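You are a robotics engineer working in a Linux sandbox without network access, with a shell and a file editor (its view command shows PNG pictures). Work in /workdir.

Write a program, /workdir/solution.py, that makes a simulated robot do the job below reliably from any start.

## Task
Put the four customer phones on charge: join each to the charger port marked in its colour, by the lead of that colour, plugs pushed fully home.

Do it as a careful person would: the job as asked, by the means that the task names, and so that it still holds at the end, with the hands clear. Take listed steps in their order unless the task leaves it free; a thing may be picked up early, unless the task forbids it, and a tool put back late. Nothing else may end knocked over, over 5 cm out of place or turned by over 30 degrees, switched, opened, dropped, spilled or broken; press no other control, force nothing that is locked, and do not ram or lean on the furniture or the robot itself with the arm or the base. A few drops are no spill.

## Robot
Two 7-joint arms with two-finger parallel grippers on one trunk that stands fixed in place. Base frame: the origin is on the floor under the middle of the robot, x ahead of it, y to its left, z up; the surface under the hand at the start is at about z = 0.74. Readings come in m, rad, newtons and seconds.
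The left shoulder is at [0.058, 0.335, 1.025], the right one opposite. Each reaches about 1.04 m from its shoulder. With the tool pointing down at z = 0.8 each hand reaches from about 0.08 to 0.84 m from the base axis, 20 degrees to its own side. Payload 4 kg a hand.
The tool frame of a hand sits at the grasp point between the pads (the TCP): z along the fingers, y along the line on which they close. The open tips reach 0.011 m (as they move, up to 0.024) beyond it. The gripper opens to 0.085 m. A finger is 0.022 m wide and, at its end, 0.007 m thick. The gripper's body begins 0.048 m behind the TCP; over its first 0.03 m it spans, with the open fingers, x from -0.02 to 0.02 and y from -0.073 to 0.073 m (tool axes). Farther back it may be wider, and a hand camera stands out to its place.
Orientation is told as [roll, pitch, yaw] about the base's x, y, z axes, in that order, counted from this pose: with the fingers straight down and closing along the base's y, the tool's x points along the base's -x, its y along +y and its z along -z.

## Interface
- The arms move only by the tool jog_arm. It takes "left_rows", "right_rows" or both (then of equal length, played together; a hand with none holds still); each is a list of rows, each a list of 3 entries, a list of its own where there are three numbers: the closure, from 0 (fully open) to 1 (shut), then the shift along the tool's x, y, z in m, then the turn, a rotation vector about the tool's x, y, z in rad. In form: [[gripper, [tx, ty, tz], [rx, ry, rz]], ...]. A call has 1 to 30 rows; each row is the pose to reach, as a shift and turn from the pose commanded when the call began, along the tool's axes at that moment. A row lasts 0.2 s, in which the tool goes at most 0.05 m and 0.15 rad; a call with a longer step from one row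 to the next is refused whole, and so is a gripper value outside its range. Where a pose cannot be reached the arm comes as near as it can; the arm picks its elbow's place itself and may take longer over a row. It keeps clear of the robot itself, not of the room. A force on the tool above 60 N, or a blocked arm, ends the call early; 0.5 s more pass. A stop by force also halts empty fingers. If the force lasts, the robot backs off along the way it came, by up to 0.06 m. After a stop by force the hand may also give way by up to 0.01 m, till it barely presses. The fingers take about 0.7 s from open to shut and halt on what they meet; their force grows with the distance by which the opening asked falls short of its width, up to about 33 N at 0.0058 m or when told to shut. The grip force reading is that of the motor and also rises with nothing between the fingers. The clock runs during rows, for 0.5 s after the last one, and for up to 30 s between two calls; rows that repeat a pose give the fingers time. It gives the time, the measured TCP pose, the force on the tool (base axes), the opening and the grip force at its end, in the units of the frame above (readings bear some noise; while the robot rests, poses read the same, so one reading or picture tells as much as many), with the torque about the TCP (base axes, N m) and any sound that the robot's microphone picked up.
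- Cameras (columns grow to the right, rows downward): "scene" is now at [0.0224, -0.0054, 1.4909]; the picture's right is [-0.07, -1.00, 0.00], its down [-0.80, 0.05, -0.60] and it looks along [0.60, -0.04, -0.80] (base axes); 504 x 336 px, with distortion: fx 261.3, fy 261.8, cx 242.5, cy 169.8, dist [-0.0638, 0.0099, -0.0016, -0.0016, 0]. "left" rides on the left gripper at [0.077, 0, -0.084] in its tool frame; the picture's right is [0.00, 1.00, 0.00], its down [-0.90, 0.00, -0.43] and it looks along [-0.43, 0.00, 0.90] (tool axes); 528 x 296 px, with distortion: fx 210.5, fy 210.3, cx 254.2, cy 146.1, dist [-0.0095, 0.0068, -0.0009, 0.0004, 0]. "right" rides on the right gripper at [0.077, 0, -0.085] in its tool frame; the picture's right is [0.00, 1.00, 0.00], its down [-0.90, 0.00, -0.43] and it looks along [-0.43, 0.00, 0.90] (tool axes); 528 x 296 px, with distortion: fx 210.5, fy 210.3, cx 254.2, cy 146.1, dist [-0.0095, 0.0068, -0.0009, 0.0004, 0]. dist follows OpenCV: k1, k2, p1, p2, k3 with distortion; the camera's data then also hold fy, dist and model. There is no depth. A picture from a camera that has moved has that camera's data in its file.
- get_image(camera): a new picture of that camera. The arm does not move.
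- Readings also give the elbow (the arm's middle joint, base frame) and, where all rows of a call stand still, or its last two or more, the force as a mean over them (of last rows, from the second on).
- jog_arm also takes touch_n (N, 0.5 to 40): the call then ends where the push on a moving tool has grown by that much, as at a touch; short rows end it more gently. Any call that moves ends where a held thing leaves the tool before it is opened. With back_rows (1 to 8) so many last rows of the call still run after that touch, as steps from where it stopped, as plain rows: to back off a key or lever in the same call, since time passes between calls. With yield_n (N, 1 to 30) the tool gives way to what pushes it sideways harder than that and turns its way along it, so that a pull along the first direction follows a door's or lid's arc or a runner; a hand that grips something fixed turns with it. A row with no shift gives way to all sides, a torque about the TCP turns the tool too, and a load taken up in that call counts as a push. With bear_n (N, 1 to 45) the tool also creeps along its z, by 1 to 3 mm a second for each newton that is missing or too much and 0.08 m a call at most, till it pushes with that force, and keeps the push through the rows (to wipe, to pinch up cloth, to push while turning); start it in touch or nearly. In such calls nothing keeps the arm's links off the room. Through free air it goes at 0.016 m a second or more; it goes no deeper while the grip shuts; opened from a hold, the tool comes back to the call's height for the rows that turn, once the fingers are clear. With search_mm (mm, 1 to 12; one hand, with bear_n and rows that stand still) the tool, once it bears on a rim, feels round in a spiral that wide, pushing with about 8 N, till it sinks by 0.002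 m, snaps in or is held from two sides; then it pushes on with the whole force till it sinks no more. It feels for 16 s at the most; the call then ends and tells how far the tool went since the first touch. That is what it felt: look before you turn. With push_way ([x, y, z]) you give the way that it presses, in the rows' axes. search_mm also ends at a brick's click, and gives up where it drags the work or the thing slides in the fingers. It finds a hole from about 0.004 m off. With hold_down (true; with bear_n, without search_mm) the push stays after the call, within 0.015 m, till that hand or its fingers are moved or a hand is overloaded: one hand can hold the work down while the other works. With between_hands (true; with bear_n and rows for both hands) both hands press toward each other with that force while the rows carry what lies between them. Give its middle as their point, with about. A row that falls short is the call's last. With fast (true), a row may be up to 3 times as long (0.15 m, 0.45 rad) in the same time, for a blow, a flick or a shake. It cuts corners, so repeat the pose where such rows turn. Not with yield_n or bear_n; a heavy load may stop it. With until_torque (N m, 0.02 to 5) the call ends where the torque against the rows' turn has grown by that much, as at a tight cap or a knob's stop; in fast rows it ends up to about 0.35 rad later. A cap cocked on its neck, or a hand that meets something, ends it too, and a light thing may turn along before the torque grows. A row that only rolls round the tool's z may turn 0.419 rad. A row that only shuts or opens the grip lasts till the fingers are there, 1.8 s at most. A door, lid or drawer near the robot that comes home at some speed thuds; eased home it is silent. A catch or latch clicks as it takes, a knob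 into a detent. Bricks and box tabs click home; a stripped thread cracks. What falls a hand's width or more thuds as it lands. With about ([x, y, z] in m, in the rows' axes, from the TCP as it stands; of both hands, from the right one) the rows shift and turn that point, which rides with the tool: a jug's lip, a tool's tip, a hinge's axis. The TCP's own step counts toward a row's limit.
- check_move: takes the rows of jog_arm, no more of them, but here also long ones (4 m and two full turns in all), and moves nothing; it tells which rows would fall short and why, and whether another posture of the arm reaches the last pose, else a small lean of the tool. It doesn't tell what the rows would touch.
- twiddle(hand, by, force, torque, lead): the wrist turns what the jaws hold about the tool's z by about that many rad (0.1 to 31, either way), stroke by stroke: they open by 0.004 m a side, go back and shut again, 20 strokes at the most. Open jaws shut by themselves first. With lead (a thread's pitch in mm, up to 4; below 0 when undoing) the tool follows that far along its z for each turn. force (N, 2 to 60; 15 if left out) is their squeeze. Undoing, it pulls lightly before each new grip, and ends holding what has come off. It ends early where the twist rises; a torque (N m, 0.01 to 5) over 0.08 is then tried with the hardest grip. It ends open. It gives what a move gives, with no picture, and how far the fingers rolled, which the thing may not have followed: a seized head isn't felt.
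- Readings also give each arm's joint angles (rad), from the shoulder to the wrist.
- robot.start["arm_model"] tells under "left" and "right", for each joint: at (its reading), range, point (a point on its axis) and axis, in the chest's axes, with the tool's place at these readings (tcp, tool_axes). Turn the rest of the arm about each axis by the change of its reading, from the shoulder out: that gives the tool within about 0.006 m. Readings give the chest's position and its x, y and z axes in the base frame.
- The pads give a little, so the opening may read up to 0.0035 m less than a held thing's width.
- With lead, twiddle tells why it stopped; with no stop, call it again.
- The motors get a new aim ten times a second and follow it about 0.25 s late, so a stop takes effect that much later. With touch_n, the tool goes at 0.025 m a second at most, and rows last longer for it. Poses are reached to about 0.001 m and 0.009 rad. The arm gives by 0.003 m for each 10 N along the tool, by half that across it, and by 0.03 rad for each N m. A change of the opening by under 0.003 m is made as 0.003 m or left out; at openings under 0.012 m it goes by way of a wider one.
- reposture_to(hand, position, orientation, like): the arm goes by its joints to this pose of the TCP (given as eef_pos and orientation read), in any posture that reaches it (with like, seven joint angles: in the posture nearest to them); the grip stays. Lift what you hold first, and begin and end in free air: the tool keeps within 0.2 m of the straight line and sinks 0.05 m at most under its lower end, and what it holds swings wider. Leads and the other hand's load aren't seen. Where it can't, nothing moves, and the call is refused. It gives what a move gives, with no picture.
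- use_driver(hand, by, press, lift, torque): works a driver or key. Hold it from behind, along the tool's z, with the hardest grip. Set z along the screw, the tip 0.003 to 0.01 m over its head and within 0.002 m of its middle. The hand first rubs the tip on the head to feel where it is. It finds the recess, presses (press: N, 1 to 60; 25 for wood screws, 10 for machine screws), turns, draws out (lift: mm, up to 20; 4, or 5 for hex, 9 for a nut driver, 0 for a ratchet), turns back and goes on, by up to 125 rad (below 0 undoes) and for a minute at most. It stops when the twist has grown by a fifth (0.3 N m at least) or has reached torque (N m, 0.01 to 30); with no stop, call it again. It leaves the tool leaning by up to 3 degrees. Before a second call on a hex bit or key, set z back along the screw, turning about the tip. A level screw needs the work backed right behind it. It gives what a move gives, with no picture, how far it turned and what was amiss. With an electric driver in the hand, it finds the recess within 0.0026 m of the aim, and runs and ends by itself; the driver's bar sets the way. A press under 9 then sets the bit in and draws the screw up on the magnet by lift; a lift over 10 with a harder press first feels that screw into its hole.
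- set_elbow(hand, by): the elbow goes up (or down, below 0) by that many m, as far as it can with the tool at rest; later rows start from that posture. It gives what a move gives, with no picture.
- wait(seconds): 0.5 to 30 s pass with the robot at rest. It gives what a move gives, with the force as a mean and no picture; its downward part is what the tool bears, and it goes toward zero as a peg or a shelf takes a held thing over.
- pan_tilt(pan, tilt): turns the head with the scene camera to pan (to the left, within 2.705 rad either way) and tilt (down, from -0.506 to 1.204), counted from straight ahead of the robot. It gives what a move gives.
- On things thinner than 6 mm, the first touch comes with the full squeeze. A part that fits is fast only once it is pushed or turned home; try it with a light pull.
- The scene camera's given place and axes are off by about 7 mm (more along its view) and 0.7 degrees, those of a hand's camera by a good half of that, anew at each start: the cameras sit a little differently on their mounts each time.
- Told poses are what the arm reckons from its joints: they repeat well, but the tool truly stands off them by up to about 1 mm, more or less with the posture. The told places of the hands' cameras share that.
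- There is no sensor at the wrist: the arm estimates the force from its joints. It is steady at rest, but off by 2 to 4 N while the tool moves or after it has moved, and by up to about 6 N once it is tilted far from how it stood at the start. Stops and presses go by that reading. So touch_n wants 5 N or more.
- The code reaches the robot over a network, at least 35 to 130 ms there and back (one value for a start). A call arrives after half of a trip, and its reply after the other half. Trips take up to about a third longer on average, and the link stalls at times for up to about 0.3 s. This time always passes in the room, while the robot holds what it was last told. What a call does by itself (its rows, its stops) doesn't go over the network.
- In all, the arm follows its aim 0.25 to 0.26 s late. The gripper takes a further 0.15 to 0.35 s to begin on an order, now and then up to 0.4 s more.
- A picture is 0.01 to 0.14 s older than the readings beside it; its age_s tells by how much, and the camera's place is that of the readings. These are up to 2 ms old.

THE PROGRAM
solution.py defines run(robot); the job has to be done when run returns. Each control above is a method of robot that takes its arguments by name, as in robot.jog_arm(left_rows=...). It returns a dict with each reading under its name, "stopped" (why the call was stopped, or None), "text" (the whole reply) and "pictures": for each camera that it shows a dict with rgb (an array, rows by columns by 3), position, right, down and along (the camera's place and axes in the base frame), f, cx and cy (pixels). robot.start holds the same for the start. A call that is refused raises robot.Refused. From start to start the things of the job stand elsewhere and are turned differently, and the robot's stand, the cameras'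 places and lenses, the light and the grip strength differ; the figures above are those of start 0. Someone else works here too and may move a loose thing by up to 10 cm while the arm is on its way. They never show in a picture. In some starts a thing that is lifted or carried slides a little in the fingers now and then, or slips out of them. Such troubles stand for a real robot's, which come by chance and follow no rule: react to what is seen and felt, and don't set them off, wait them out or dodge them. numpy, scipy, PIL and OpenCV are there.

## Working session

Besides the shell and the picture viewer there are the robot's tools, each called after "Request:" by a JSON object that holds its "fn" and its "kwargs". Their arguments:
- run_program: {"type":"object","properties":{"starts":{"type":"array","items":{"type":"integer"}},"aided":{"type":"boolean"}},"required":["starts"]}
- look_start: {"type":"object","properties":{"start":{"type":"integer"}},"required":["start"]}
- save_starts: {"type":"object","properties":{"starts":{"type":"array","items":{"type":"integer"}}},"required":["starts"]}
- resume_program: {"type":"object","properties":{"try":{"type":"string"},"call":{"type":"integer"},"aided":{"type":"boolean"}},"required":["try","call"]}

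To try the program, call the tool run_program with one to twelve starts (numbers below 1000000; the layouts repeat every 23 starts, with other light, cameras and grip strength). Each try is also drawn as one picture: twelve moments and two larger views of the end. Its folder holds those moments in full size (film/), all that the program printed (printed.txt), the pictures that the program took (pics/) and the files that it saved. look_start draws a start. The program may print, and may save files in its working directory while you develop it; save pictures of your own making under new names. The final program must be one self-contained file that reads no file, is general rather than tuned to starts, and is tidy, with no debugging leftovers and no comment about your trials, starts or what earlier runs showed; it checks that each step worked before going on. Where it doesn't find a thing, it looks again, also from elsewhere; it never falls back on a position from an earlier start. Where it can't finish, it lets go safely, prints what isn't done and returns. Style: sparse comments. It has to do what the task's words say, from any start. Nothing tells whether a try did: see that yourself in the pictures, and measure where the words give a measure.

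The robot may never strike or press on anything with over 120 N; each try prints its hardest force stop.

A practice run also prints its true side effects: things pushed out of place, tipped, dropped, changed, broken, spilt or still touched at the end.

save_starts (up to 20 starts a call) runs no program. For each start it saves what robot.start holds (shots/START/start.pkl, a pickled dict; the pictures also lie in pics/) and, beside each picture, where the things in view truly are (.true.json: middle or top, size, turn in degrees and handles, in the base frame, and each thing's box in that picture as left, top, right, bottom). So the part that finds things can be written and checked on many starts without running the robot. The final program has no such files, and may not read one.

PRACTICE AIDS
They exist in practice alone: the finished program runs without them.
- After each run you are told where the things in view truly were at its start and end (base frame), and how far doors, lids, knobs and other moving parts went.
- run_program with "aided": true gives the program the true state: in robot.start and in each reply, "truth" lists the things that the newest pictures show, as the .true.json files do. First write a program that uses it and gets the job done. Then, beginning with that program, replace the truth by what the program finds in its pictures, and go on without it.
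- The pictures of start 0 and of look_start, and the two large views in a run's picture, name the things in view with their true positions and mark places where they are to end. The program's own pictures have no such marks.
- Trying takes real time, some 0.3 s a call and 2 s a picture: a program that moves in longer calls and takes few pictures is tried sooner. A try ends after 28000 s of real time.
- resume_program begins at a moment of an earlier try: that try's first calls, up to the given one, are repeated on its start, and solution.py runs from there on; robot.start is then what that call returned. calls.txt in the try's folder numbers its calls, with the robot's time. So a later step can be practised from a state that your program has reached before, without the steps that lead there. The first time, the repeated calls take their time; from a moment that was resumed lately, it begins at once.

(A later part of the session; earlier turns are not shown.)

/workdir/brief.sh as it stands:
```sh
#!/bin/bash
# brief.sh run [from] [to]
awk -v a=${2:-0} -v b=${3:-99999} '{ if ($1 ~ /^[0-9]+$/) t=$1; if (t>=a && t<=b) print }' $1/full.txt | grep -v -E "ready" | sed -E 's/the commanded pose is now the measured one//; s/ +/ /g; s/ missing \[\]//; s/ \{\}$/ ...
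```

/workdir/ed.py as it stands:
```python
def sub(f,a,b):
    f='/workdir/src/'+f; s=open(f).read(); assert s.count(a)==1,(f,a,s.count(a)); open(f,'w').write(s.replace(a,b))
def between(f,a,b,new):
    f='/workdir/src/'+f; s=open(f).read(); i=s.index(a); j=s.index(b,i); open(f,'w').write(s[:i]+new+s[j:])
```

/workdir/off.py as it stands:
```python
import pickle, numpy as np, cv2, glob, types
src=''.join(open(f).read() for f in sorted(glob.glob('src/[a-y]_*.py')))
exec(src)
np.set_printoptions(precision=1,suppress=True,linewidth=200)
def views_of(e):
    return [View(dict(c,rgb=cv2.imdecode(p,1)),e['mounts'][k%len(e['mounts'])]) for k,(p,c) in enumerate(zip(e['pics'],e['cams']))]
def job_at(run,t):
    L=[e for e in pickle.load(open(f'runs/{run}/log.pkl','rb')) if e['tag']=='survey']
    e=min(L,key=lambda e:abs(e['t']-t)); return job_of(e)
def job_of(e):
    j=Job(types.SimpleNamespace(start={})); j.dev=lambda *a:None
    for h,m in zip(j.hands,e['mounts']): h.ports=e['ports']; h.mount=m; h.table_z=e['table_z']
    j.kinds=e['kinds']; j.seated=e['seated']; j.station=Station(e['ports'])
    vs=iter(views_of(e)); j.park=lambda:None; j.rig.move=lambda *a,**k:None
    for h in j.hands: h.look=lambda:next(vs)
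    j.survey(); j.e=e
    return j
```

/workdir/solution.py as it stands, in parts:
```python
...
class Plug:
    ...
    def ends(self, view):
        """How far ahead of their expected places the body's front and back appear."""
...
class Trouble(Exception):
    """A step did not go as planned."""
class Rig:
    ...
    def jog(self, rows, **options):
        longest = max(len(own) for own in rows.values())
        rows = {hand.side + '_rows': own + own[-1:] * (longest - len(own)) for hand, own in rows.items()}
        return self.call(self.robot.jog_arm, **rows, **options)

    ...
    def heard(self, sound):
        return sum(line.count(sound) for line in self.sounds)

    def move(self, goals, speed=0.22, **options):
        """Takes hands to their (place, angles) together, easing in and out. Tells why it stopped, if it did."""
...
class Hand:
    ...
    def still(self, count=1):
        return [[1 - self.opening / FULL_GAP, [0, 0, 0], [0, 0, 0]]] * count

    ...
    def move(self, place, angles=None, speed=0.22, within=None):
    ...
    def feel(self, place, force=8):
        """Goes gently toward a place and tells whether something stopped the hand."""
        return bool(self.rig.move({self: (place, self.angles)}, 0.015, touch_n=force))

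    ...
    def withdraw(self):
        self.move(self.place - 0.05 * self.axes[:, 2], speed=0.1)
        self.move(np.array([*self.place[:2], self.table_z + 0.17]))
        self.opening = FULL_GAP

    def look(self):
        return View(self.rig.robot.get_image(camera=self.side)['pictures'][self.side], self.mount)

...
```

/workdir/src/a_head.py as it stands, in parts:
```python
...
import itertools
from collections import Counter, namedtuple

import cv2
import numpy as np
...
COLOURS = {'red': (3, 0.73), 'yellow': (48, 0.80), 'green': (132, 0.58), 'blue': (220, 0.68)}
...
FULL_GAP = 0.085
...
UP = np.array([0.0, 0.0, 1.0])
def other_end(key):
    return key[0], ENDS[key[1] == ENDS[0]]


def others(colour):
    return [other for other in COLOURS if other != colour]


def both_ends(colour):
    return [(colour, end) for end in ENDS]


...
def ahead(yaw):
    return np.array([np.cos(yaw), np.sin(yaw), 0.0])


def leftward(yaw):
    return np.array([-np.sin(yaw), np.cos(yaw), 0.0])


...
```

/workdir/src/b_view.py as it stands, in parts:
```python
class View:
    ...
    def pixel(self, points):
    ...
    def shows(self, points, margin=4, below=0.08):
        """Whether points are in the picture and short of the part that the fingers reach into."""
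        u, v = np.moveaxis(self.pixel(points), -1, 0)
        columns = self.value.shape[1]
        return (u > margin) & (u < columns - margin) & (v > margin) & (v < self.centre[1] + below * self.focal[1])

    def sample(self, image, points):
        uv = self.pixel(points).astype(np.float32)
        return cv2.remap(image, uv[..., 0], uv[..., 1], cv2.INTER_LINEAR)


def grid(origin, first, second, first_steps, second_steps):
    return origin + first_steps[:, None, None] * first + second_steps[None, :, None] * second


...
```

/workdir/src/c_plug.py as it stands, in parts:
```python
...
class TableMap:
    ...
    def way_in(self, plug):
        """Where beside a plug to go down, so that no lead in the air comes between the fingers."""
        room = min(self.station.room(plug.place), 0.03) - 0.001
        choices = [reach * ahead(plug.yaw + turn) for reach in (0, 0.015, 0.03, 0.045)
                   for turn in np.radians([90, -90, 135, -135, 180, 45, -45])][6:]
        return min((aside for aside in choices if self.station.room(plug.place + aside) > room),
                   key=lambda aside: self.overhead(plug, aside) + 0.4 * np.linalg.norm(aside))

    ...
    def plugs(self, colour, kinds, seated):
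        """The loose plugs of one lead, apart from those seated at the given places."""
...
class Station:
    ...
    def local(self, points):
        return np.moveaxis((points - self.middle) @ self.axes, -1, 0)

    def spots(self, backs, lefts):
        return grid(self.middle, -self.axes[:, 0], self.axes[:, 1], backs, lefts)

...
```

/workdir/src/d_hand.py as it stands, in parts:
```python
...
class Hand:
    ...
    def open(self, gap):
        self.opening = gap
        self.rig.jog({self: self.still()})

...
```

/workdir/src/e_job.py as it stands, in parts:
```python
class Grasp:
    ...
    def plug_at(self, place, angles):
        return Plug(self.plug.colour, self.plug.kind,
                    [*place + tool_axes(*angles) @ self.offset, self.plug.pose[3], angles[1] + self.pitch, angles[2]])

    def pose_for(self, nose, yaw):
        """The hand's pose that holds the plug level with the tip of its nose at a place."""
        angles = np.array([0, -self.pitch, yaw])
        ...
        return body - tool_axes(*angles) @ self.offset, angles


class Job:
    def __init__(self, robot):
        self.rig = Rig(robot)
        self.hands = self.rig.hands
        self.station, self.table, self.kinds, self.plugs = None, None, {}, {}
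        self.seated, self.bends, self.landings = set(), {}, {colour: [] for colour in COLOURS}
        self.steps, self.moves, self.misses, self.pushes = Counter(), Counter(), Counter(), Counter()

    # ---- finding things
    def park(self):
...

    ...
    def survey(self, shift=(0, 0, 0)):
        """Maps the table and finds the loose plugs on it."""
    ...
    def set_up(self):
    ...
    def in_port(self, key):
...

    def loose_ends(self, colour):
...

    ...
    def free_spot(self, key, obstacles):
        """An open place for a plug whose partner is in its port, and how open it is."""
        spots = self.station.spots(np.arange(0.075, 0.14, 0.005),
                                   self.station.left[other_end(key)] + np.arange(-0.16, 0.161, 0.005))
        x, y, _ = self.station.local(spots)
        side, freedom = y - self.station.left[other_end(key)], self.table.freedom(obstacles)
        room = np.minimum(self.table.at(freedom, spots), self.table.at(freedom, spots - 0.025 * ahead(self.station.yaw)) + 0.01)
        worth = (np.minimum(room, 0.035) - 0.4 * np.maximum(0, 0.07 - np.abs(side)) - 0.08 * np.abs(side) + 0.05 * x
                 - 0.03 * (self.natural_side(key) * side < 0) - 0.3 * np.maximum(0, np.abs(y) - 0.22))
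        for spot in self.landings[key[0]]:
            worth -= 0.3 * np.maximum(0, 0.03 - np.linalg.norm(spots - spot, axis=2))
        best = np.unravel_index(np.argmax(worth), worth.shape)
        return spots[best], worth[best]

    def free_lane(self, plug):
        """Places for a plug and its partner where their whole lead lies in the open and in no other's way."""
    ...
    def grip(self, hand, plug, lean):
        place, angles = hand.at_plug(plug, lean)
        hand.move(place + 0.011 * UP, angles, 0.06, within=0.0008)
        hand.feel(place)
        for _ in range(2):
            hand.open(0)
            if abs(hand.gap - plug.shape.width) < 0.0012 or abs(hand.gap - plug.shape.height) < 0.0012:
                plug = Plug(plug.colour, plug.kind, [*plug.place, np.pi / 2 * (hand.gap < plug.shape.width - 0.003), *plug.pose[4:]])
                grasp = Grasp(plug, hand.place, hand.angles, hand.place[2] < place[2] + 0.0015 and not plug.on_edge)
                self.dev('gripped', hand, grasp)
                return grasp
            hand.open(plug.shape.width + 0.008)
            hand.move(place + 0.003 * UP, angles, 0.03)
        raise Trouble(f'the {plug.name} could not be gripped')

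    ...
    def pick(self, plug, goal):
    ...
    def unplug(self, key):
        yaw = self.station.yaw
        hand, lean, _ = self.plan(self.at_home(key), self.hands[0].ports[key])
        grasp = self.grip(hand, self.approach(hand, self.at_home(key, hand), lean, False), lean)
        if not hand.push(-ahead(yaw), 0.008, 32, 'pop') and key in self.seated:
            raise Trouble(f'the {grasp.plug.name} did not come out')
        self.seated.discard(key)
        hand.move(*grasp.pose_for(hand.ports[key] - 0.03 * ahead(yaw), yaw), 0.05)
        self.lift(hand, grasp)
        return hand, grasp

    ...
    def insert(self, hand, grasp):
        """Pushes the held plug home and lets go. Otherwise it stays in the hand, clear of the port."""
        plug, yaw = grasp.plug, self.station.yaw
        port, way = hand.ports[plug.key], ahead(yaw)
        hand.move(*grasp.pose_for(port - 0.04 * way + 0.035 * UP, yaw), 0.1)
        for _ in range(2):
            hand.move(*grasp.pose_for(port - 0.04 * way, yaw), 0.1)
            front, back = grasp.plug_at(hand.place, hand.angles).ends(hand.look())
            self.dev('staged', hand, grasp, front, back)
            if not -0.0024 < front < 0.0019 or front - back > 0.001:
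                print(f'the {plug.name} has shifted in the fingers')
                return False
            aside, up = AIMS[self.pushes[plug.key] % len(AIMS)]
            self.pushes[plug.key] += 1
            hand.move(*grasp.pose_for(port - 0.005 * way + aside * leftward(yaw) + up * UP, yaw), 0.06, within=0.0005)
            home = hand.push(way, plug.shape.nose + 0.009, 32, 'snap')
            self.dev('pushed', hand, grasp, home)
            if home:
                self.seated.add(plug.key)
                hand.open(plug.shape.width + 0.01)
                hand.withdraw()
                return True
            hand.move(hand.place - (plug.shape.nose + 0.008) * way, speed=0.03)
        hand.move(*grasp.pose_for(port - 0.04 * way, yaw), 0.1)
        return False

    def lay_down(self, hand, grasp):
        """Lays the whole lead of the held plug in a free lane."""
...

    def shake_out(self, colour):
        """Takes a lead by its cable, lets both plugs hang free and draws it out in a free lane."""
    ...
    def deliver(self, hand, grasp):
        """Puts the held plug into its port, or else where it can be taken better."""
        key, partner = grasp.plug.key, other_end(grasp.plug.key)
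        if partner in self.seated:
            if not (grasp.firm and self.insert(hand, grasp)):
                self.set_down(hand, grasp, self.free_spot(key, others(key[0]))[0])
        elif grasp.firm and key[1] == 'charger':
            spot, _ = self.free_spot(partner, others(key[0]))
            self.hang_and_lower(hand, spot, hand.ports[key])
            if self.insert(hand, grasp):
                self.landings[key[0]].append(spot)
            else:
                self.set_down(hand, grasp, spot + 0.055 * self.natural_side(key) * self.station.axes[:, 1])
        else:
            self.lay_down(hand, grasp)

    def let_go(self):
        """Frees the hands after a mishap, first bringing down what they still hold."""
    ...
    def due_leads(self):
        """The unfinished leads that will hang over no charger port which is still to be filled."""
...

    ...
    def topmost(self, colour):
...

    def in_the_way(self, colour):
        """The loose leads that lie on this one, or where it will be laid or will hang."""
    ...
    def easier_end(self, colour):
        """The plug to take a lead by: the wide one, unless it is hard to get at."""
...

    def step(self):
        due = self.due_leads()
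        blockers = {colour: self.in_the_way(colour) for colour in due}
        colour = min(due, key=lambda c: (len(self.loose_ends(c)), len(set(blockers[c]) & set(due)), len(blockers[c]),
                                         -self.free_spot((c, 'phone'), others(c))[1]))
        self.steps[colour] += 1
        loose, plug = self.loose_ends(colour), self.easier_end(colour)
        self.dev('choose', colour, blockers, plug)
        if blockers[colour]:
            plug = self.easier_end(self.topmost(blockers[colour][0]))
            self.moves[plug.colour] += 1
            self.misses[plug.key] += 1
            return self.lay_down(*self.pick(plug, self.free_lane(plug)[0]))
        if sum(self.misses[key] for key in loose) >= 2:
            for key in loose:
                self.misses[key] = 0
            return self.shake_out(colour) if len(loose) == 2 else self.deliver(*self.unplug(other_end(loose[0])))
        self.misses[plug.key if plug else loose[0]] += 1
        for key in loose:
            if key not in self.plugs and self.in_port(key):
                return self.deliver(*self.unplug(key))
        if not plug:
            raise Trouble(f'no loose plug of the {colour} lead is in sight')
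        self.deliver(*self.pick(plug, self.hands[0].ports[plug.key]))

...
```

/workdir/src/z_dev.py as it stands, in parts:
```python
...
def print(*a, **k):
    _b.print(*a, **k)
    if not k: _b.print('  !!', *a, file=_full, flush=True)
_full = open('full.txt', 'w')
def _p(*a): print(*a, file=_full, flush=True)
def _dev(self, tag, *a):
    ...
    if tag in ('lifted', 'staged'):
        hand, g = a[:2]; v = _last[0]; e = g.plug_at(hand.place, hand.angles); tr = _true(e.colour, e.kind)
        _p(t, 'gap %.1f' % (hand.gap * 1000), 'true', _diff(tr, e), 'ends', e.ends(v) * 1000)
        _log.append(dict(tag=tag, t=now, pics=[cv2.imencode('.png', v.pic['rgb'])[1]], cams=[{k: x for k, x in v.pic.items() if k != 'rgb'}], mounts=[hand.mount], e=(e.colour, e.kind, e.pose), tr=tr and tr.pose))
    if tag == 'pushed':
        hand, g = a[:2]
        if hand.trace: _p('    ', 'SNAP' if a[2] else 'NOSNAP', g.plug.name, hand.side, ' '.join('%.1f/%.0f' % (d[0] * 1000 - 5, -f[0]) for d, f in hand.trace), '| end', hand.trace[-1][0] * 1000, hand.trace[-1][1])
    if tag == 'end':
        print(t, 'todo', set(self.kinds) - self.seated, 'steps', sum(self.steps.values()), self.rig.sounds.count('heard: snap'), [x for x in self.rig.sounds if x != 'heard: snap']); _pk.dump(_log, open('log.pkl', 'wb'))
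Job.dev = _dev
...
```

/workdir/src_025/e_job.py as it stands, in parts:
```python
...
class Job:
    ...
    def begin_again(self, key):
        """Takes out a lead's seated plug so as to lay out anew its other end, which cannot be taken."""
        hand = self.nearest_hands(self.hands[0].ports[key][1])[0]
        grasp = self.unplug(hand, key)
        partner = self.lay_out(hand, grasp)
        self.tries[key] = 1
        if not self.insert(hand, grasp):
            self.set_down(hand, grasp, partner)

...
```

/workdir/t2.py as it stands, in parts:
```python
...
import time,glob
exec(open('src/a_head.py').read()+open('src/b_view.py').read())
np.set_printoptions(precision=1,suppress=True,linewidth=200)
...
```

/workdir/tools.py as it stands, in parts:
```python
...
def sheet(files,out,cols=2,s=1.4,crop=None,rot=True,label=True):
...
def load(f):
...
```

View /workdir/v/a.png

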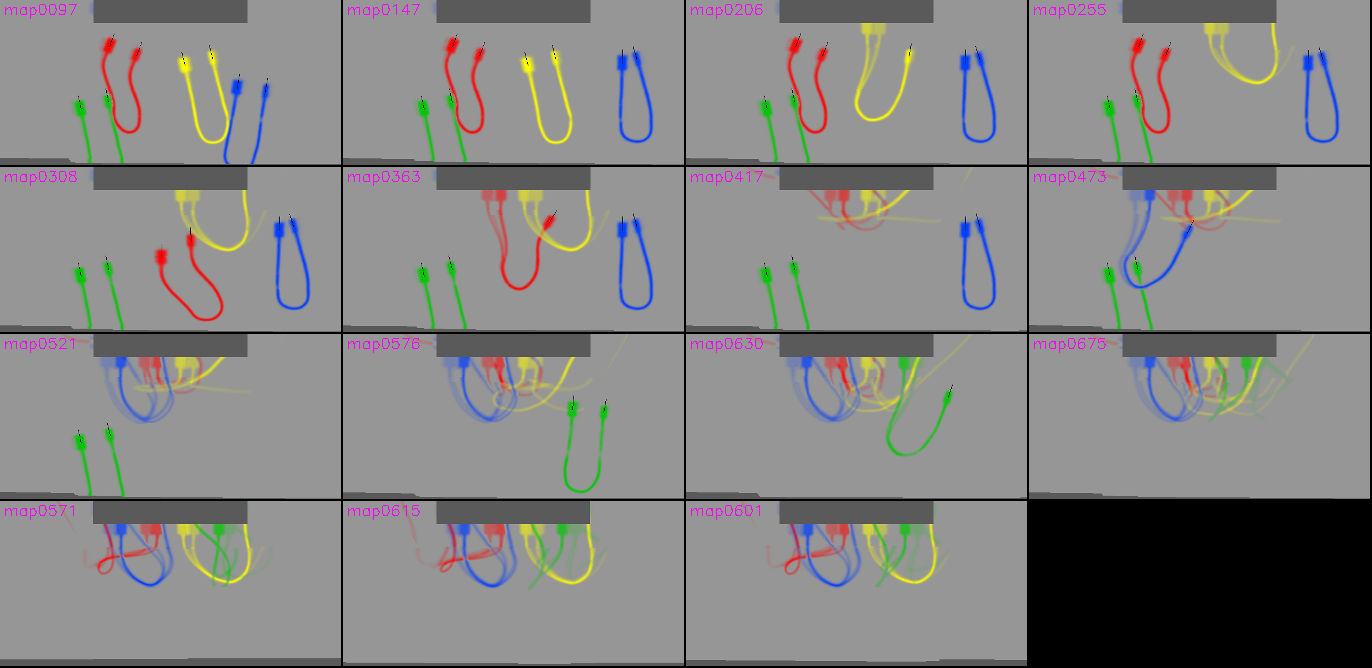

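```bash
cd /workdir && ./brief.sh runs/027_start11 200 250 | cut -c1-200; f=$(grep -l " park " runs/027_*/full.txt); echo $f; ./brief.sh $(dirname $f) 95 150 | cut -c1-130
python - <<'E'
from ed import *
between('c_plug.py',"    def overhead(","    def way_in(",'''    def filled(self, colours, spots):
        """Which spots hold one of these leads, as all the views of them agree."""
        shown = [view.shows(spots) for view in self.views]
        agreed = [np.min([np.where(mask, view.sample(view.cover[colour], spots), 1)
                          for view, mask in zip(self.views, shown)], 0) > 0.3 for colour in colours]
        return np.any(agreed, 0) & (np.sum(shown, 0) > 1)

    def overhead(self, plug, aside):
        """How much of the fingers' way down, at or beside a plug, is taken by other leads in the air."""
        half = plug.across / 2 + 0.012
        level = grid(plug.place + aside, ahead(plug.yaw), leftward(plug.yaw),
                     np.arange(-0.02, 0.0121, 0.002), np.arange(-half, half, 0.001)).reshape(-1, 3)
        heights = np.arange(plug.tall / 2 + 0.005, 0.06, 0.001)
        return self.filled(others(plug.colour), level + heights[:, None, None] * UP).any(0).mean()

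    def runs_under(self, plug, colours):
        """Whether the cable behind a plug lies on the table beneath one of these leads."""
        level = grid(plug.place * [1, 1, 0] + (self.table_z + 0.002) * UP, ahead(plug.yaw), leftward(plug.yaw),
                     np.arange(-0.09, -0.015, 0.001), np.arange(-0.04, 0.04, 0.001))
        cable = level[ndimage.binary_dilation(self.filled([plug.colour], level), iterations=2)]
        heights = np.arange(0.005, 0.05, 0.001)
        return bool(colours and len(cable)) and self.filled(colours, cable + heights[:, None, None] * UP).any(0).sum() > 5

''')
E
cat > t17.py <<'E'
from off import *
import sys
for run in sorted(glob.glob('runs/02[67]_*')):
    for e in pickle.load(open(run+'/log.pkl','rb')):
        if e['tag']=='survey' and len(e['seated'])%2==1 and len(e['seated'])>1:
            j=job_of(e)
            for p in j.plugs.values():
                if other_end(p.key) in j.seated:
                    done=[c for c in COLOURS if not j.loose_ends(c)]
                    print(run[5:],int(e['t']),p.name,j.station.local(p.place)[:2]*1000,'UNDER' if j.table.runs_under(p,done) else '',flush=True)
E
python t17.py | awk '/UNDER/{print} END{print NR}'
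```

```text
 209 hover right blue wide plug mis 0.010 true [-0.7 -0.6 -0.4] p0
 215 lifted gap 16.0 true [-0.7 0.1 -0.8] p-10 ends [-0. -1.4]
 215 lay right [-100. 43.9]
 229 staged gap 16.0 true [-0.7 0.2 -3. ] p-10 ends [-2.4 -3.4]
 NOSNAP blue wide plug right -2.0/-1 1.3/0 3.1/2 3.7/5 3.9/9 3.9/14 4.0/17 4.1/20 4.3/24 5.1/28 7.1/30 13.6/28 | end [18.6 0.1 2.8] [-28.2 -0.2 2.7]
 247 staged gap 16.0 true [-6.2 0.2 -5.4] p-2 ends [-11.1 -10.4]
 !! the blue wide plug has shifted in the fingers
 247 set_down right [-100. 98.9]
runs/027_start14/full.txt
 95 survey showing in 1.00 out 0.00
 95 choose red wide [-56.7 -9.4] yaw 4 crowd 0.00 {'red': ['yellow'], 'yellow': ['red', 'blue']}
 106 hover left yellow wide plug mis 0.005 true [ 0.2 -0.9 -0.4] p0
 112 lifted gap 16.0 true [ 0.7 -0.4 0.1] p0 ends [-1.3 0.8]
 112 lay left [-85. 205.]
 124 set_down left [-85. 255.]
 146 park [ 0.9 0.1 1.2 2.1 2.8 -0.6 0.5] [-1.3 0.6 -1.6 2.1 0.9 0.9 2.4]
26
```

```bash
cd /workdir && cat > t16.py <<'E'
from off import *
from tools import sheet
j=job_at('027_start15',364); p=j.plugs['red','phone']; T=j.table
level = grid(p.place * [1, 1, 0] + (T.table_z + 0.002) * UP, ahead(p.yaw), leftward(p.yaw),np.arange(-0.09, 0.015, 0.001), np.arange(-0.04, 0.04, 0.001))
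for h in np.arange(0,0.04,0.003): print('%.3f'%h,T.filled(['red'],level+h*UP).sum(),T.filled(['yellow'],level+h*UP).sum(),end=' | ')
ims=[]
for v,pp in zip(T.views,j.e['pics']):
    u,w=v.pixel(p.place).astype(int); im=cv2.imdecode(pp,1)[:,:,::-1]; im=cv2.copyMakeBorder(im,60,60,60,60,0); ims.append(im[w:w+110,u:u+120])
sheet(ims,'v/a.png',cols=4,s=2.8)
E
python t16.py
```

```text
0.000 540 16 | 0.003 646 74 | 0.006 432 164 | 0.009 208 259 | 0.012 101 280 | 0.015 31 212 | 0.018 0 109 | 0.021 0 10 | 0.024 0 0 | 0.027 0 0 | 0.030 0 0 | 0.033 0 0 | 0.036 0 0 | 0.039 0 0 | 
```

View /workdir/v/a.png

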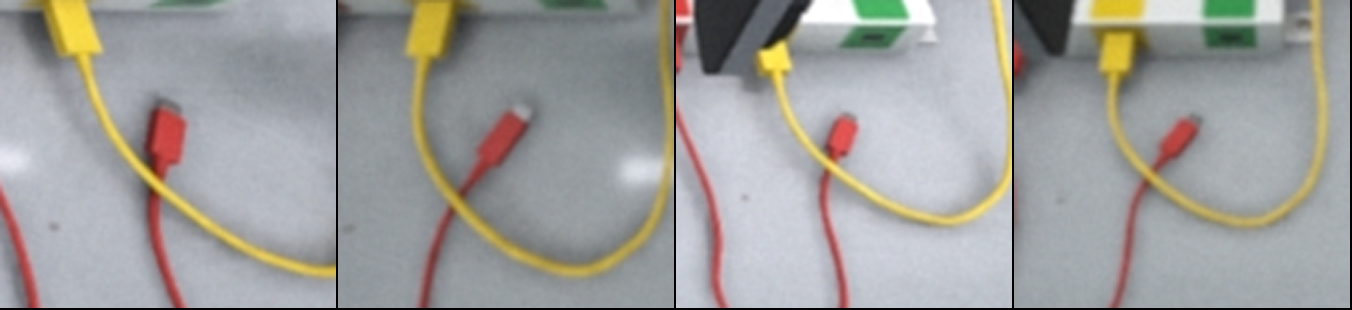

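```bash
cd /workdir && python - <<'E'
from ed import *
sub('c_plug.py',"level), iterations=2)]","level), np.ones((13, 3)))]")
sub('e_job.py',"""        self.seated, self.bends, self.landings = set(), {}, {colour: [] for colour in COLOURS}
        self.steps, self.moves, self.misses, self.pushes = Counter(), Counter(), Counter(), Counter()
""","""        self.seated, self.bends = set(), {}
        self.steps, self.moves, self.restarts, self.misses, self.pushes = (Counter() for _ in range(5))
""")
sub('e_job.py',"""        for spot in self.landings[key[0]]:
            worth -= 0.3 * np.maximum(0, 0.03 - np.linalg.norm(spots - spot, axis=2))
""","")
sub('e_job.py',"""        spots = self.station.spots(np.arange(0.075, 0.14, 0.005),
""","""        spots = self.station.spots(np.arange(0, 0.065, 0.005) + (0.075, 0.135, 0.105)[self.restarts[key[0]] % 3],
""")
sub('e_job.py',"""            if self.insert(hand, grasp):
                self.landings[key[0]].append(spot)
            else:
""","""            if not self.insert(hand, grasp):
""")
sub('e_job.py',"if not -0.0024 < front < 0.0019 or front - back > 0.001:","if not -0.0024 < front < 0.0019 or front - back > 0.0005:")
sub('e_job.py',"""        if sum(self.misses[key] for key in loose) >= 2:
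            for key in loose:
                self.misses[key] = 0
""","""        finished = [other for other in COLOURS if not self.loose_ends(other)]
        caught = plug and len(loose) == 1 and self.restarts[colour] < 2 and self.table.runs_under(plug, finished)
        if caught or sum(self.misses[key] for key in loose) >= 2:
            self.restarts[colour] += 1
            for key in loose:
                self.misses[key] = 0
""")
E
python t17.py | awk '/UNDER/{print} END{print NR}'
```

```text
027_start15 363 red small plug [-59.5 -66.6] UNDER
26
```

```bash
cd /workdir && sed -n '/def insert/,$p' src/e_job.py
```

```text
    def insert(self, hand, grasp):
        """Pushes the held plug home and lets go. Otherwise it stays in the hand, clear of the port."""
        plug, yaw = grasp.plug, self.station.yaw
        port, way = hand.ports[plug.key], ahead(yaw)
        hand.move(*grasp.pose_for(port - 0.04 * way + 0.035 * UP, yaw), 0.1)
        for _ in range(2):
            hand.move(*grasp.pose_for(port - 0.04 * way, yaw), 0.1)
            front, back = grasp.plug_at(hand.place, hand.angles).ends(hand.look())
            self.dev('staged', hand, grasp, front, back)
            if not -0.0024 < front < 0.0019 or front - back > 0.0005:
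                print(f'the {plug.name} has shifted in the fingers')
                return False
            aside, up = AIMS[self.pushes[plug.key] % len(AIMS)]
            self.pushes[plug.key] += 1
            hand.move(*grasp.pose_for(port - 0.005 * way + aside * leftward(yaw) + up * UP, yaw), 0.06, within=0.0005)
            home = hand.push(way, plug.shape.nose + 0.009, 32, 'snap')
            self.dev('pushed', hand, grasp, home)
            if home:
                self.seated.add(plug.key)
                hand.open(plug.shape.width + 0.01)
                hand.withdraw()
                return True
            hand.move(hand.place - (plug.shape.nose + 0.008) * way, speed=0.03)
        hand.move(*grasp.pose_for(port - 0.04 * way, yaw), 0.1)
        return False

    def lay_down(self, hand, grasp):
        """Lays the whole lead of the held plug in a free lane."""
        spot, partner = self.free_lane(grasp.plug)
        self.hang_and_lower(hand, partner, spot)
        self.set_down(hand, grasp, spot)

    def shake_out(self, colour):
        """Takes a lead by its cable, lets both plugs hang free and draws it out in a free lane."""
        cable = self.table.cable(colour)
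        if not cable:
            raise Trouble(f'the {colour} lead cannot be got at')
        spot, way = np.mean(self.free_lane(cable), 0), ahead(self.station.yaw)
        hand, lean, _ = self.plan(cable, spot)
        self.grip(hand, self.approach(hand, cable, lean, False), lean)
        crosswise = np.array([0, 0, self.station.yaw + hand.sign * np.pi / 2])
        self.dev('lay', hand, spot)
        hand.move(hand.place + 0.28 * UP, speed=0.1)
        for back, height in ((0, 0.28), (0, 0.15), (0.1, 0.025)):
            hand.move(spot - back * way + height * UP, crosswise, 0.1)
        hand.open(0.02)
        hand.withdraw()

    def deliver(self, hand, grasp):
        """Puts the held plug into its port, or else where it can be taken better."""
        key, partner = grasp.plug.key, other_end(grasp.plug.key)
        if partner in self.seated:
            if not (grasp.firm and self.insert(hand, grasp)):
                self.set_down(hand, grasp, self.free_spot(key, others(key[0]))[0])
        elif grasp.firm and key[1] == 'charger':
            spot, _ = self.free_spot(partner, others(key[0]))
            self.hang_and_lower(hand, spot, hand.ports[key])
            if not self.insert(hand, grasp):
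                self.set_down(hand, grasp, spot + 0.055 * self.natural_side(key) * self.station.axes[:, 1])
        else:
            self.lay_down(hand, grasp)

    def let_go(self):
        """Frees the hands after a mishap, first bringing down what they still hold."""
        for hand in self.hands:
            if hand.opening == 0 and hand.gap > 0.004 and hand.place[2] > hand.table_z + 0.1:
                hand.feel(np.array([*hand.place[:2], hand.table_z + 0.04]))
            if hand.opening < FULL_GAP:
                hand.open(0.028)
                hand.withdraw()

    # ---- choosing what to do

    def due_leads(self):
        """The unfinished leads that will hang over no charger port which is still to be filled."""
        left = [colour for colour in COLOURS if self.loose_ends(colour) and self.steps[colour] < STEPS_PER_LEAD]
        return [colour for colour in left if not set(self.station.overhung(colour)) & set(left)] or left

    def movable(self, colour):
        return len(self.loose_ends(colour)) == 2 and self.moves[colour] < 3 and self.easier_end(colour) is not None

    def topmost(self, colour):
        for other in others(colour):
            if self.movable(other) and self.table.lies_on(other, colour):
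                return other
        return colour

    def in_the_way(self, colour):
        """The loose leads that lie on this one, or where it will be laid or will hang."""
        if len(self.loose_ends(colour)) < 2:
            return []
        movable = [other for other in others(colour) if self.movable(other)]
        spot, _ = self.free_spot((colour, 'phone'), set(others(colour)) - set(movable))
        cramped = self.free_spot((colour, 'phone'), others(colour))[1] < 0.017
        return [other for other in movable
                if self.table.lies_on(other, colour)
                or cramped and self.table.at(self.table.freedom([other]), spot) < 0.03
                or (other, 'charger') in self.plugs
                and self.station.clearance(colour, self.plugs[other, 'charger'].place) < 0.03]

    def easier_end(self, colour):
        """The plug to take a lead by: the wide one, unless it is hard to get at."""
        return min((self.plugs[key] for key in both_ends(colour) if key in self.plugs), default=None,
                   key=lambda plug: self.table.crowding(plug) + 0.2 * self.misses[plug.key] + 0.15 * (plug.kind != 'wide'))

    def step(self):
        due = self.due_leads()
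        blockers = {colour: self.in_the_way(colour) for colour in due}
        colour = min(due, key=lambda c: (len(self.loose_ends(c)), len(set(blockers[c]) & set(due)), len(blockers[c]),
                                         -self.free_spot((c, 'phone'), others(c))[1]))
        self.steps[colour] += 1
        loose, plug = self.loose_ends(colour), self.easier_end(colour)
        self.dev('choose', colour, blockers, plug)
        if blockers[colour]:
            plug = self.easier_end(self.topmost(blockers[colour][0]))
            self.moves[plug.colour] += 1
            self.misses[plug.key] += 1
            return self.lay_down(*self.pick(plug, self.free_lane(plug)[0]))
        finished = [other for other in COLOURS if not self.loose_ends(other)]
        caught = plug and len(loose) == 1 and self.restarts[colour] < 2 and self.table.runs_under(plug, finished)
        if caught or sum(self.misses[key] for key in loose) >= 2:
            self.restarts[colour] += 1
            for key in loose:
                self.misses[key] = 0
            return self.shake_out(colour) if len(loose) == 2 else self.deliver(*self.unplug(other_end(loose[0])))
        self.misses[plug.key if plug else loose[0]] += 1
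        for key in loose:
            if key not in self.plugs and self.in_port(key):
                return self.deliver(*self.unplug(key))
        if not plug:
            raise Trouble(f'no loose plug of the {colour} lead is in sight')
        self.deliver(*self.pick(plug, self.hands[0].ports[plug.key]))

    def work(self):
        self.set_up()
        shifts = itertools.cycle([(-0.02, 0.04, 0.02), (0.02, -0.04, -0.02), (0, 0, 0)])
        self.survey()
        while self.due_leads():
            try:
                self.step()
                self.survey()
            except Trouble as trouble:
                print(trouble)
                self.let_go()
                self.survey(next(shifts))


def run(robot):
    job = Job(robot)
    try:
        job.work()
    except Trouble as trouble:
        print(trouble)
    job.dev('end')
```

```bash
cd /workdir && python - <<'E'
from ed import *
sub('e_job.py',"self.station, self.table, self.kinds, self.plugs = None, None, {}, {}","self.station, self.table, self.last_held, self.kinds, self.plugs = None, None, None, {}, {}")
sub('e_job.py',"""                self.dev('gripped', hand, grasp)
                return grasp
""","""                self.dev('gripped', hand, grasp)
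                self.last_held = plug.key
                return grasp
""")
sub('e_job.py',"""        self.seated.discard(key)
        hand.move(*grasp.pose_for(hand.ports[key] - 0.03""","""        self.seated.discard(key)
        self.rig.sounds.clear()
        hand.move(*grasp.pose_for(hand.ports[key] - 0.03""")
sub('e_job.py',"""            front, back = grasp.plug_at(hand.place, hand.angles).ends(hand.look())
""","""            if hand.gap < plug.shape.width - 0.003:
                raise Trouble(f'the {plug.name} has slipped out of the fingers')
            front, back = grasp.plug_at(hand.place, hand.angles).ends(hand.look())
""")
sub('e_job.py',"""            hand.move(*grasp.pose_for(port - 0.005 * way + aside * leftward(yaw) + up * UP, yaw), 0.06, within=0.0005)
            home =""","""            place, angles = grasp.pose_for(port - 0.005 * way + aside * leftward(yaw) + up * UP, yaw)
            hand.move(place, angles, 0.06, within=0.0005)
            if np.linalg.norm(hand.place - place) > 0.002:
                break
            home =""")
sub('e_job.py',"""            if hand.opening == 0 and hand.gap > 0.004 and hand.place[2] > hand.table_z + 0.1:
                hand.feel(np.array([*hand.place[:2], hand.table_z + 0.04]))
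            if hand.opening < FULL_GAP:
                hand.open(0.028)
                hand.withdraw()
""","""            if hand.opening == 0 and hand.gap > 0.002 and hand.place[2] > hand.table_z + 0.1:
                hand.feel(np.array([*hand.place[:2], hand.table_z + 0.04]))
            if hand.opening < FULL_GAP:
                hand.open(0.028)
                with suppress(Trouble):
                    hand.withdraw()
                hand.opening = FULL_GAP
""")
sub('a_head.py',"from collections import Counter, namedtuple\n","from collections import Counter, namedtuple\nfrom contextlib import suppress\n")
between('e_job.py',"    def step(self):","    job.dev('end')",'''    def move_aside(self, colour):
        plug = self.easier_end(self.topmost(colour))
        self.moves[plug.colour] += 1
        self.misses[plug.key] += 1
        self.lay_down(*self.pick(plug, self.free_lane(plug)[0]))

    def begin_again(self, colour):
        """Lays out anew a lead whose next plug cannot be taken."""
        loose = self.loose_ends(colour)
        self.restarts[colour] += 1
        for key in loose:
            self.misses[key] = 0
        if len(loose) == 2:
            self.shake_out(colour)
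        else:
            self.deliver(*self.unplug(other_end(loose[0])))

    def step(self):
        due = self.due_leads()
        blockers = {colour: self.in_the_way(colour) for colour in due}
        colour = min(due, key=lambda c: (len(self.loose_ends(c)), len(set(blockers[c]) & set(due)), len(blockers[c]),
                                         -self.free_spot((c, 'phone'), others(c))[1]))
        self.steps[colour] += 1
        loose, plug = self.loose_ends(colour), self.easier_end(colour)
        self.dev('choose', colour, blockers, plug)
        half_in = [key for key in loose if key not in self.plugs and self.in_port(key)]
        finished = [other for other in COLOURS if not self.loose_ends(other)]
        caught = plug and len(loose) == 1 and self.restarts[colour] < 2 and self.table.runs_under(plug, finished)
        if half_in:
            self.deliver(*self.unplug(half_in[0]))
        elif blockers[colour]:
            self.move_aside(blockers[colour][0])
        elif caught or sum(self.misses[key] for key in loose) >= 2:
            self.begin_again(colour)
        elif plug:
            self.misses[plug.key] += 1
            self.deliver(*self.pick(plug, self.hands[0].ports[plug.key]))
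        else:
            self.misses[loose[0]] += 1
            raise Trouble(f'no loose plug of the {colour} lead is in sight')

    def work(self):
        self.set_up()
        shifts = itertools.cycle([(-0.02, 0.04, 0.02), (0.02, -0.04, -0.02), (0, 0, 0)])
        self.survey()
        while self.due_leads():
            try:
                self.step()
                self.survey()
            except Trouble as trouble:
                print(trouble)
                self.let_go()
                self.survey(next(shifts))
            if self.rig.heard('pop'):
                print('a plug was pulled loose')
                self.rig.sounds.clear()
                self.seated = {key for key in self.seated if self.in_port(key) and key != other_end(self.last_held)}
                self.survey()

    def report(self):
        undone = [key for colour in COLOURS for key in both_ends(colour) if key not in self.seated or not self.in_port(key)]
        for colour, end in undone:
            print(f'not done: the {colour} lead is not known to be home in the {end}')
        if not undone:
            print('all four phones are on charge')


def run(robot):
    job = Job(robot)
    try:
        job.work()
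    except Trouble as trouble:
        print(trouble)
        job.let_go()
        job.park()
    job.report()
''')
sub('z_dev.py',"""self.rig.sounds.count('heard: snap'), [x for x in self.rig.sounds if x != 'heard: snap']); _pk""","""'drops', _drops); _pk""")
sub('z_dev.py',"""    if not k: _b.print('  !!', *a, file=_full, flush=True)""","""    if not k: _b.print('  !!', *a, file=_full, flush=True)""")
s=open('src/z_dev.py').read()
s=s.replace("    _b.print(*a, **k)\n","    if k or ' end' in str(a[0])[:9] or 'not done' in str(a[0]): _b.print(*a, **k)\n")
s+='''
DROP = 0.08
_drops = []; _rng = []
_move = Hand.move
def _move2(self, place, angles=None, speed=0.22, within=None):
    if not _rng: _rng.append(np.random.default_rng(int(abs(self.rig.robot.start['left_eef_pos'][0]) * 1e6) + int(self.rig.robot.start['pictures']['left']['rgb'].sum())))
    if self.opening == 0 and self.gap > 0.002 and _rng[0].random() < DROP:
        f = _rng[0].random(); a = self.angles if angles is None else np.array(angles)
        _move(self, self.place + f * (place - self.place), self.angles + f * (a - self.angles), speed)
        _drops.append(int(self.rig.reading['time_s'])); _p('%4.0f DROP' % self.rig.reading['time_s'], self.place * 1000)
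        self.open(0.024); self.rig.jog({self: self.still(3)})
        raise Trouble('dropped for the test')
    return _move(self, place, angles, speed, within)
Hand.move = _move2
'''
open('src/z_dev.py','w').write(s)
E
cat src/[a-z]_*.py > solution.py; python -c "import solution"; rm -f full.txt
```

```text
(no output)
```

Request:
{"fn": "run_program", "kwargs": {"starts": [1,6,9,13], "aided": true}}

```text
start 1: the program ran to its end; ended at 1140 s after 873 calls; force stops 0; side effects: none; picture: runs/028_start1/film.png
truly, at the start (base frame, m): green charging lead middle [0.507, 0.147, 0.742]; green wide plug middle [0.57, 0.216, 0.744], turned -58.0 degrees; green small plug middle [0.598, 0.172, 0.743], turned -58.0 degrees; red charging lead middle [0.468, 0.066, 0.742]; red wide plug middle [0.557, 0.091, 0.744], turned -91.0 degrees; red small plug middle [0.558, 0.039, 0.743], turned -91.0 degrees; yellow charging lead middle [0.462, -0.022, 0.742]; yellow wide plug middle [0.555, -0.012, 0.744], turned -100.0 degrees; yellow pin plug middle [0.549, -0.064, 0.744], turned -100.0 degrees; blue charging lead middle [0.448, -0.157, 0.742]; blue wide plug middle [0.542, -0.157, 0.744], turned -106.0 degrees; blue pin plug middle [0.531, -0.208, 0.744], turned -106.0 degrees; inner frame middle [0.485, 0.392, 0.759], turned -90.0 degrees; teal battery middle [0.569, 0.392, 0.758], turned -90.0 degrees; frame rest middle [0.569, 0.392, 0.75], turned -90.0 degrees; red customer phone middle [0.796, 0.141, 0.795], turned -90.0 degrees
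truly, at the end (base frame, m): green charging lead middle [0.6, -0.044, 0.767]; green wide plug middle [0.646, -0.094, 0.759], turned 90.0 degrees; green small plug middle [0.712, -0.046, 0.795], turned 89.0 degrees; red charging lead middle [0.609, 0.106, 0.771]; red wide plug middle [0.646, 0.032, 0.759], turned -92.0 degrees; red small plug middle [0.711, 0.142, 0.795], turned -90.0 degrees; yellow charging lead middle [0.6, -0.108, 0.763]; yellow wide plug middle [0.645, -0.031, 0.759], turned -89.0 degrees; yellow pin plug middle [0.714, -0.14, 0.798], turned -90.0 degrees; blue charging lead middle [0.6, 0.046, 0.763]; blue wide plug middle [0.646, 0.094, 0.759], turned -90.0 degrees; blue pin plug middle [0.714, 0.048, 0.797], turned -90.0 degrees; inner frame middle [0.484, 0.393, 0.759], turned -90.0 degrees; teal battery middle [0.569, 0.392, 0.758], turned -90.0 degrees; frame rest middle [0.569, 0.392, 0.75], turned -90.0 degrees; shield can middle [0.467, 0.546, 0.757], turned -90.0 degrees
truly, parts that move: brown return box left side turns from 90 (shut) to 0 (open) degrees: 0 at the start, 0 to 0 on the way, 0 at the end; brown return box left back ear turns from 90 (shut) to 0 (open) degrees: 0 at the start, 0 to 0 on the way, 0 at the end
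1140 end todo set() steps 25 drops [378, 410, 455, 523, 671, 809, 883, 971]

start 6: the program ran to its end; ended at 1101 s after 810 calls; force stops 0; side effects: none; picture: runs/028_start6/film.png
truly, at the start (base frame, m): green charging lead middle [0.522, 0.181, 0.742]; green wide plug middle [0.587, 0.248, 0.744], turned -61.0 degrees; green small plug middle [0.613, 0.203, 0.743], turned -61.0 degrees; red charging lead middle [0.529, 0.067, 0.742]; red wide plug middle [0.616, 0.101, 0.744], turned -85.0 degrees; red small plug middle [0.621, 0.049, 0.743], turned -85.0 degrees; yellow charging lead middle [0.471, -0.022, 0.742]; yellow wide plug middle [0.557, 0.016, 0.744], turned -82.0 degrees; yellow pin plug middle [0.568, -0.035, 0.744], turned -82.0 degrees; blue charging lead middle [0.502, -0.17, 0.742]; blue wide plug middle [0.566, -0.101, 0.744], turned -59.0 degrees; blue pin plug middle [0.596, -0.144, 0.744], turned -59.0 degrees; inner frame middle [0.485, 0.442, 0.759], turned -90.0 degrees; teal battery middle [0.569, 0.442, 0.758], turned -90.0 degrees; frame rest middle [0.569, 0.442, 0.75], turned -90.0 degrees; rose gold cover middle [0.651, 0.442, 0.759], turned -90.0 degrees
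truly, at the end (base frame, m): green charging lead middle [0.602, -0.002, 0.779]; green wide plug middle [0.646, -0.044, 0.758], turned -91.0 degrees; green small plug middle [0.711, 0.004, 0.793], turned -91.0 degrees; red charging lead middle [0.611, 0.156, 0.768]; red wide plug middle [0.646, 0.081, 0.759], turned -91.0 degrees; red small plug middle [0.711, 0.191, 0.794], turned -89.0 degrees; yellow charging lead middle [0.599, -0.055, 0.775]; yellow wide plug middle [0.646, 0.019, 0.759], turned -89.0 degrees; yellow pin plug middle [0.714, -0.09, 0.798], turned -90.0 degrees; blue charging lead middle [0.601, 0.094, 0.762]; blue wide plug middle [0.646, 0.144, 0.759], turned -90.0 degrees; blue pin plug middle [0.714, 0.097, 0.797], turned -90.0 degrees; inner frame middle [0.485, 0.442, 0.759], turned -90.0 degrees; teal battery middle [0.569, 0.442, 0.758], turned -90.0 degrees; black charger middle [0.487, -0.496, 0.751], turned -96.0 degrees; frame rest middle [0.569, 0.442, 0.75], turned -90.0 degrees
truly, parts that move: brown return box left side turns from 90 (shut) to 0 (open) degrees: 0 at the start, 0 to 0 on the way, 0 at the end; brown return box left back ear turns from 90 (shut) to 0 (open) degrees: 0 at the start, 0 to 0 on the way, 0 at the end; brown return box left front ear turns from 90 (shut) to 0 (open) degrees: -0 at the start, -0 to -0 on the way, -0 at the end
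1101 end todo set() steps 22 drops [171, 209, 245, 280, 368, 575, 669, 852, 896, 982]

start 9: the program ran to its end; ended at 1013 s after 761 calls; force stops 0; side effects: none; picture: runs/028_start9/film.png
truly, at the start (base frame, m): green charging lead middle [0.524, 0.16, 0.742]; green wide plug middle [0.608, 0.2, 0.744], turned -80.0 degrees; green small plug middle [0.617, 0.149, 0.743], turned -80.0 degrees; red charging lead middle [0.485, 0.038, 0.742]; red wide plug middle [0.553, 0.108, 0.744], turned -57.0 degrees; red small plug middle [0.571, 0.061, 0.743], turned -55.0 degrees; yellow charging lead middle [0.49, -0.054, 0.742]; yellow wide plug middle [0.578, -0.035, 0.744], turned -94.0 degrees; yellow pin plug middle [0.585, -0.075, 0.744], turned -92.0 degrees; blue charging lead middle [0.531, -0.212, 0.742]; blue wide plug middle [0.612, -0.164, 0.744], turned -75.0 degrees; blue pin plug middle [0.628, -0.214, 0.744], turned -75.0 degrees; inner frame middle [0.485, 0.392, 0.759], turned -90.0 degrees; teal battery middle [0.569, 0.392, 0.758], turned -90.0 degrees; frame rest middle [0.569, 0.392, 0.75], turned -90.0 degrees; rose gold cover middle [0.651, 0.392, 0.759], turned -90.0 degrees
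truly, at the end (base frame, m): green charging lead middle [0.637, 0.263, 0.742]; green wide plug middle [0.601, 0.163, 0.744], turned 150.0 degrees; green small plug middle [0.558, 0.229, 0.743], turned 143.0 degrees; red charging lead middle [0.61, 0.105, 0.771]; red wide plug middle [0.646, 0.031, 0.759], turned -91.0 degrees; red small plug middle [0.712, 0.141, 0.794], turned -89.0 degrees; yellow charging lead middle [0.599, -0.106, 0.765]; yellow wide plug middle [0.646, -0.031, 0.759], turned -89.0 degrees; yellow pin plug middle [0.714, -0.14, 0.798], turned -90.0 degrees; blue charging lead middle [0.599, 0.045, 0.765]; blue wide plug middle [0.646, 0.094, 0.759], turned -90.0 degrees; blue pin plug middle [0.713, 0.047, 0.797], turned -89.0 degrees; inner frame middle [0.485, 0.392, 0.759], turned -90.0 degrees; teal battery middle [0.569, 0.392, 0.758], turned -90.0 degrees; frame rest middle [0.569, 0.392, 0.75], turned -90.0 degrees; shield can middle [0.467, 0.546, 0.757], turned -90.0 degrees
truly, parts that move: brown return box left side turns from 90 (shut) to 0 (open) degrees: 0 at the start, 0 to 0 on the way, 0 at the end; brown return box left back ear turns from 90 (shut) to 0 (open) degrees: 0 at the start, 0 to 0 on the way, 0 at the end; brown return box left front ear turns from 90 (shut) to 0 (open) degrees: -0 at the start, -0 to -0 on the way, -0 at the end
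not done: the green lead is not known to be home in the charger
not done: the green lead is not known to be home in the phone
1012 end todo {('green', 'phone'), ('green', 'charger')} steps 20 drops [413, 723, 756, 794, 886]

start 13: the program ran to its end; ended at 577 s after 451 calls; force stops 0; side effects: none; picture: runs/028_start13/film.png
truly, at the start (base frame, m): green charging lead middle [0.531, 0.164, 0.742]; green wide plug middle [0.587, 0.238, 0.744], turned -53.0 degrees; green small plug middle [0.619, 0.197, 0.743], turned -53.0 degrees; red charging lead middle [0.483, 0.013, 0.742]; red wide plug middle [0.549, 0.079, 0.744], turned -61.0 degrees; red small plug middle [0.575, 0.034, 0.743], turned -61.0 degrees; yellow charging lead middle [0.473, -0.078, 0.742]; yellow wide plug middle [0.55, -0.024, 0.744], turned -71.0 degrees; yellow pin plug middle [0.57, -0.072, 0.744], turned -71.0 degrees; blue charging lead middle [0.486, -0.217, 0.742]; blue wide plug middle [0.544, -0.144, 0.744], turned -54.0 degrees; blue pin plug middle [0.577, -0.184, 0.744], turned -54.0 degrees; yellow customer phone middle [0.783, -0.141, 0.798], turned -90.0 degrees; inner frame middle [0.485, 0.392, 0.759], turned -90.0 degrees; teal battery middle [0.569, 0.392, 0.758], turned -90.0 degrees; frame rest middle [0.569, 0.392, 0.75], turned -90.0 degrees
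truly, at the end (base frame, m): green charging lead middle [0.6, -0.075, 0.793]; green wide plug middle [0.646, -0.094, 0.758], turned -91.0 degrees; green small plug middle [0.711, -0.046, 0.795], turned -90.0 degrees; red charging lead middle [0.609, 0.105, 0.772]; red wide plug middle [0.646, 0.031, 0.759], turned -91.0 degrees; red small plug middle [0.71, 0.141, 0.795], turned -88.0 degrees; yellow charging lead middle [0.6, -0.106, 0.765]; yellow wide plug middle [0.646, -0.031, 0.759], turned -89.0 degrees; yellow pin plug middle [0.714, -0.141, 0.798], turned -90.0 degrees; blue charging lead middle [0.6, 0.045, 0.766]; blue wide plug middle [0.646, 0.094, 0.759], turned -90.0 degrees; blue pin plug middle [0.714, 0.048, 0.797], turned -89.0 degrees; inner frame middle [0.485, 0.392, 0.759], turned -90.0 degrees; teal battery middle [0.569, 0.392, 0.758], turned -90.0 degrees; frame rest middle [0.569, 0.392, 0.75], turned -90.0 degrees; shield can middle [0.467, 0.546, 0.757], turned -90.0 degrees
truly, parts that move: brown return box left side turns from 90 (shut) to 0 (open) degrees: 0 at the start, 0 to 0 on the way, 0 at the end; brown return box left back ear turns from 90 (shut) to 0 (open) degrees: 0 at the start, 0 to 0 on the way, 0 at the end
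 577 end todo set() steps 10 drops [211]
```

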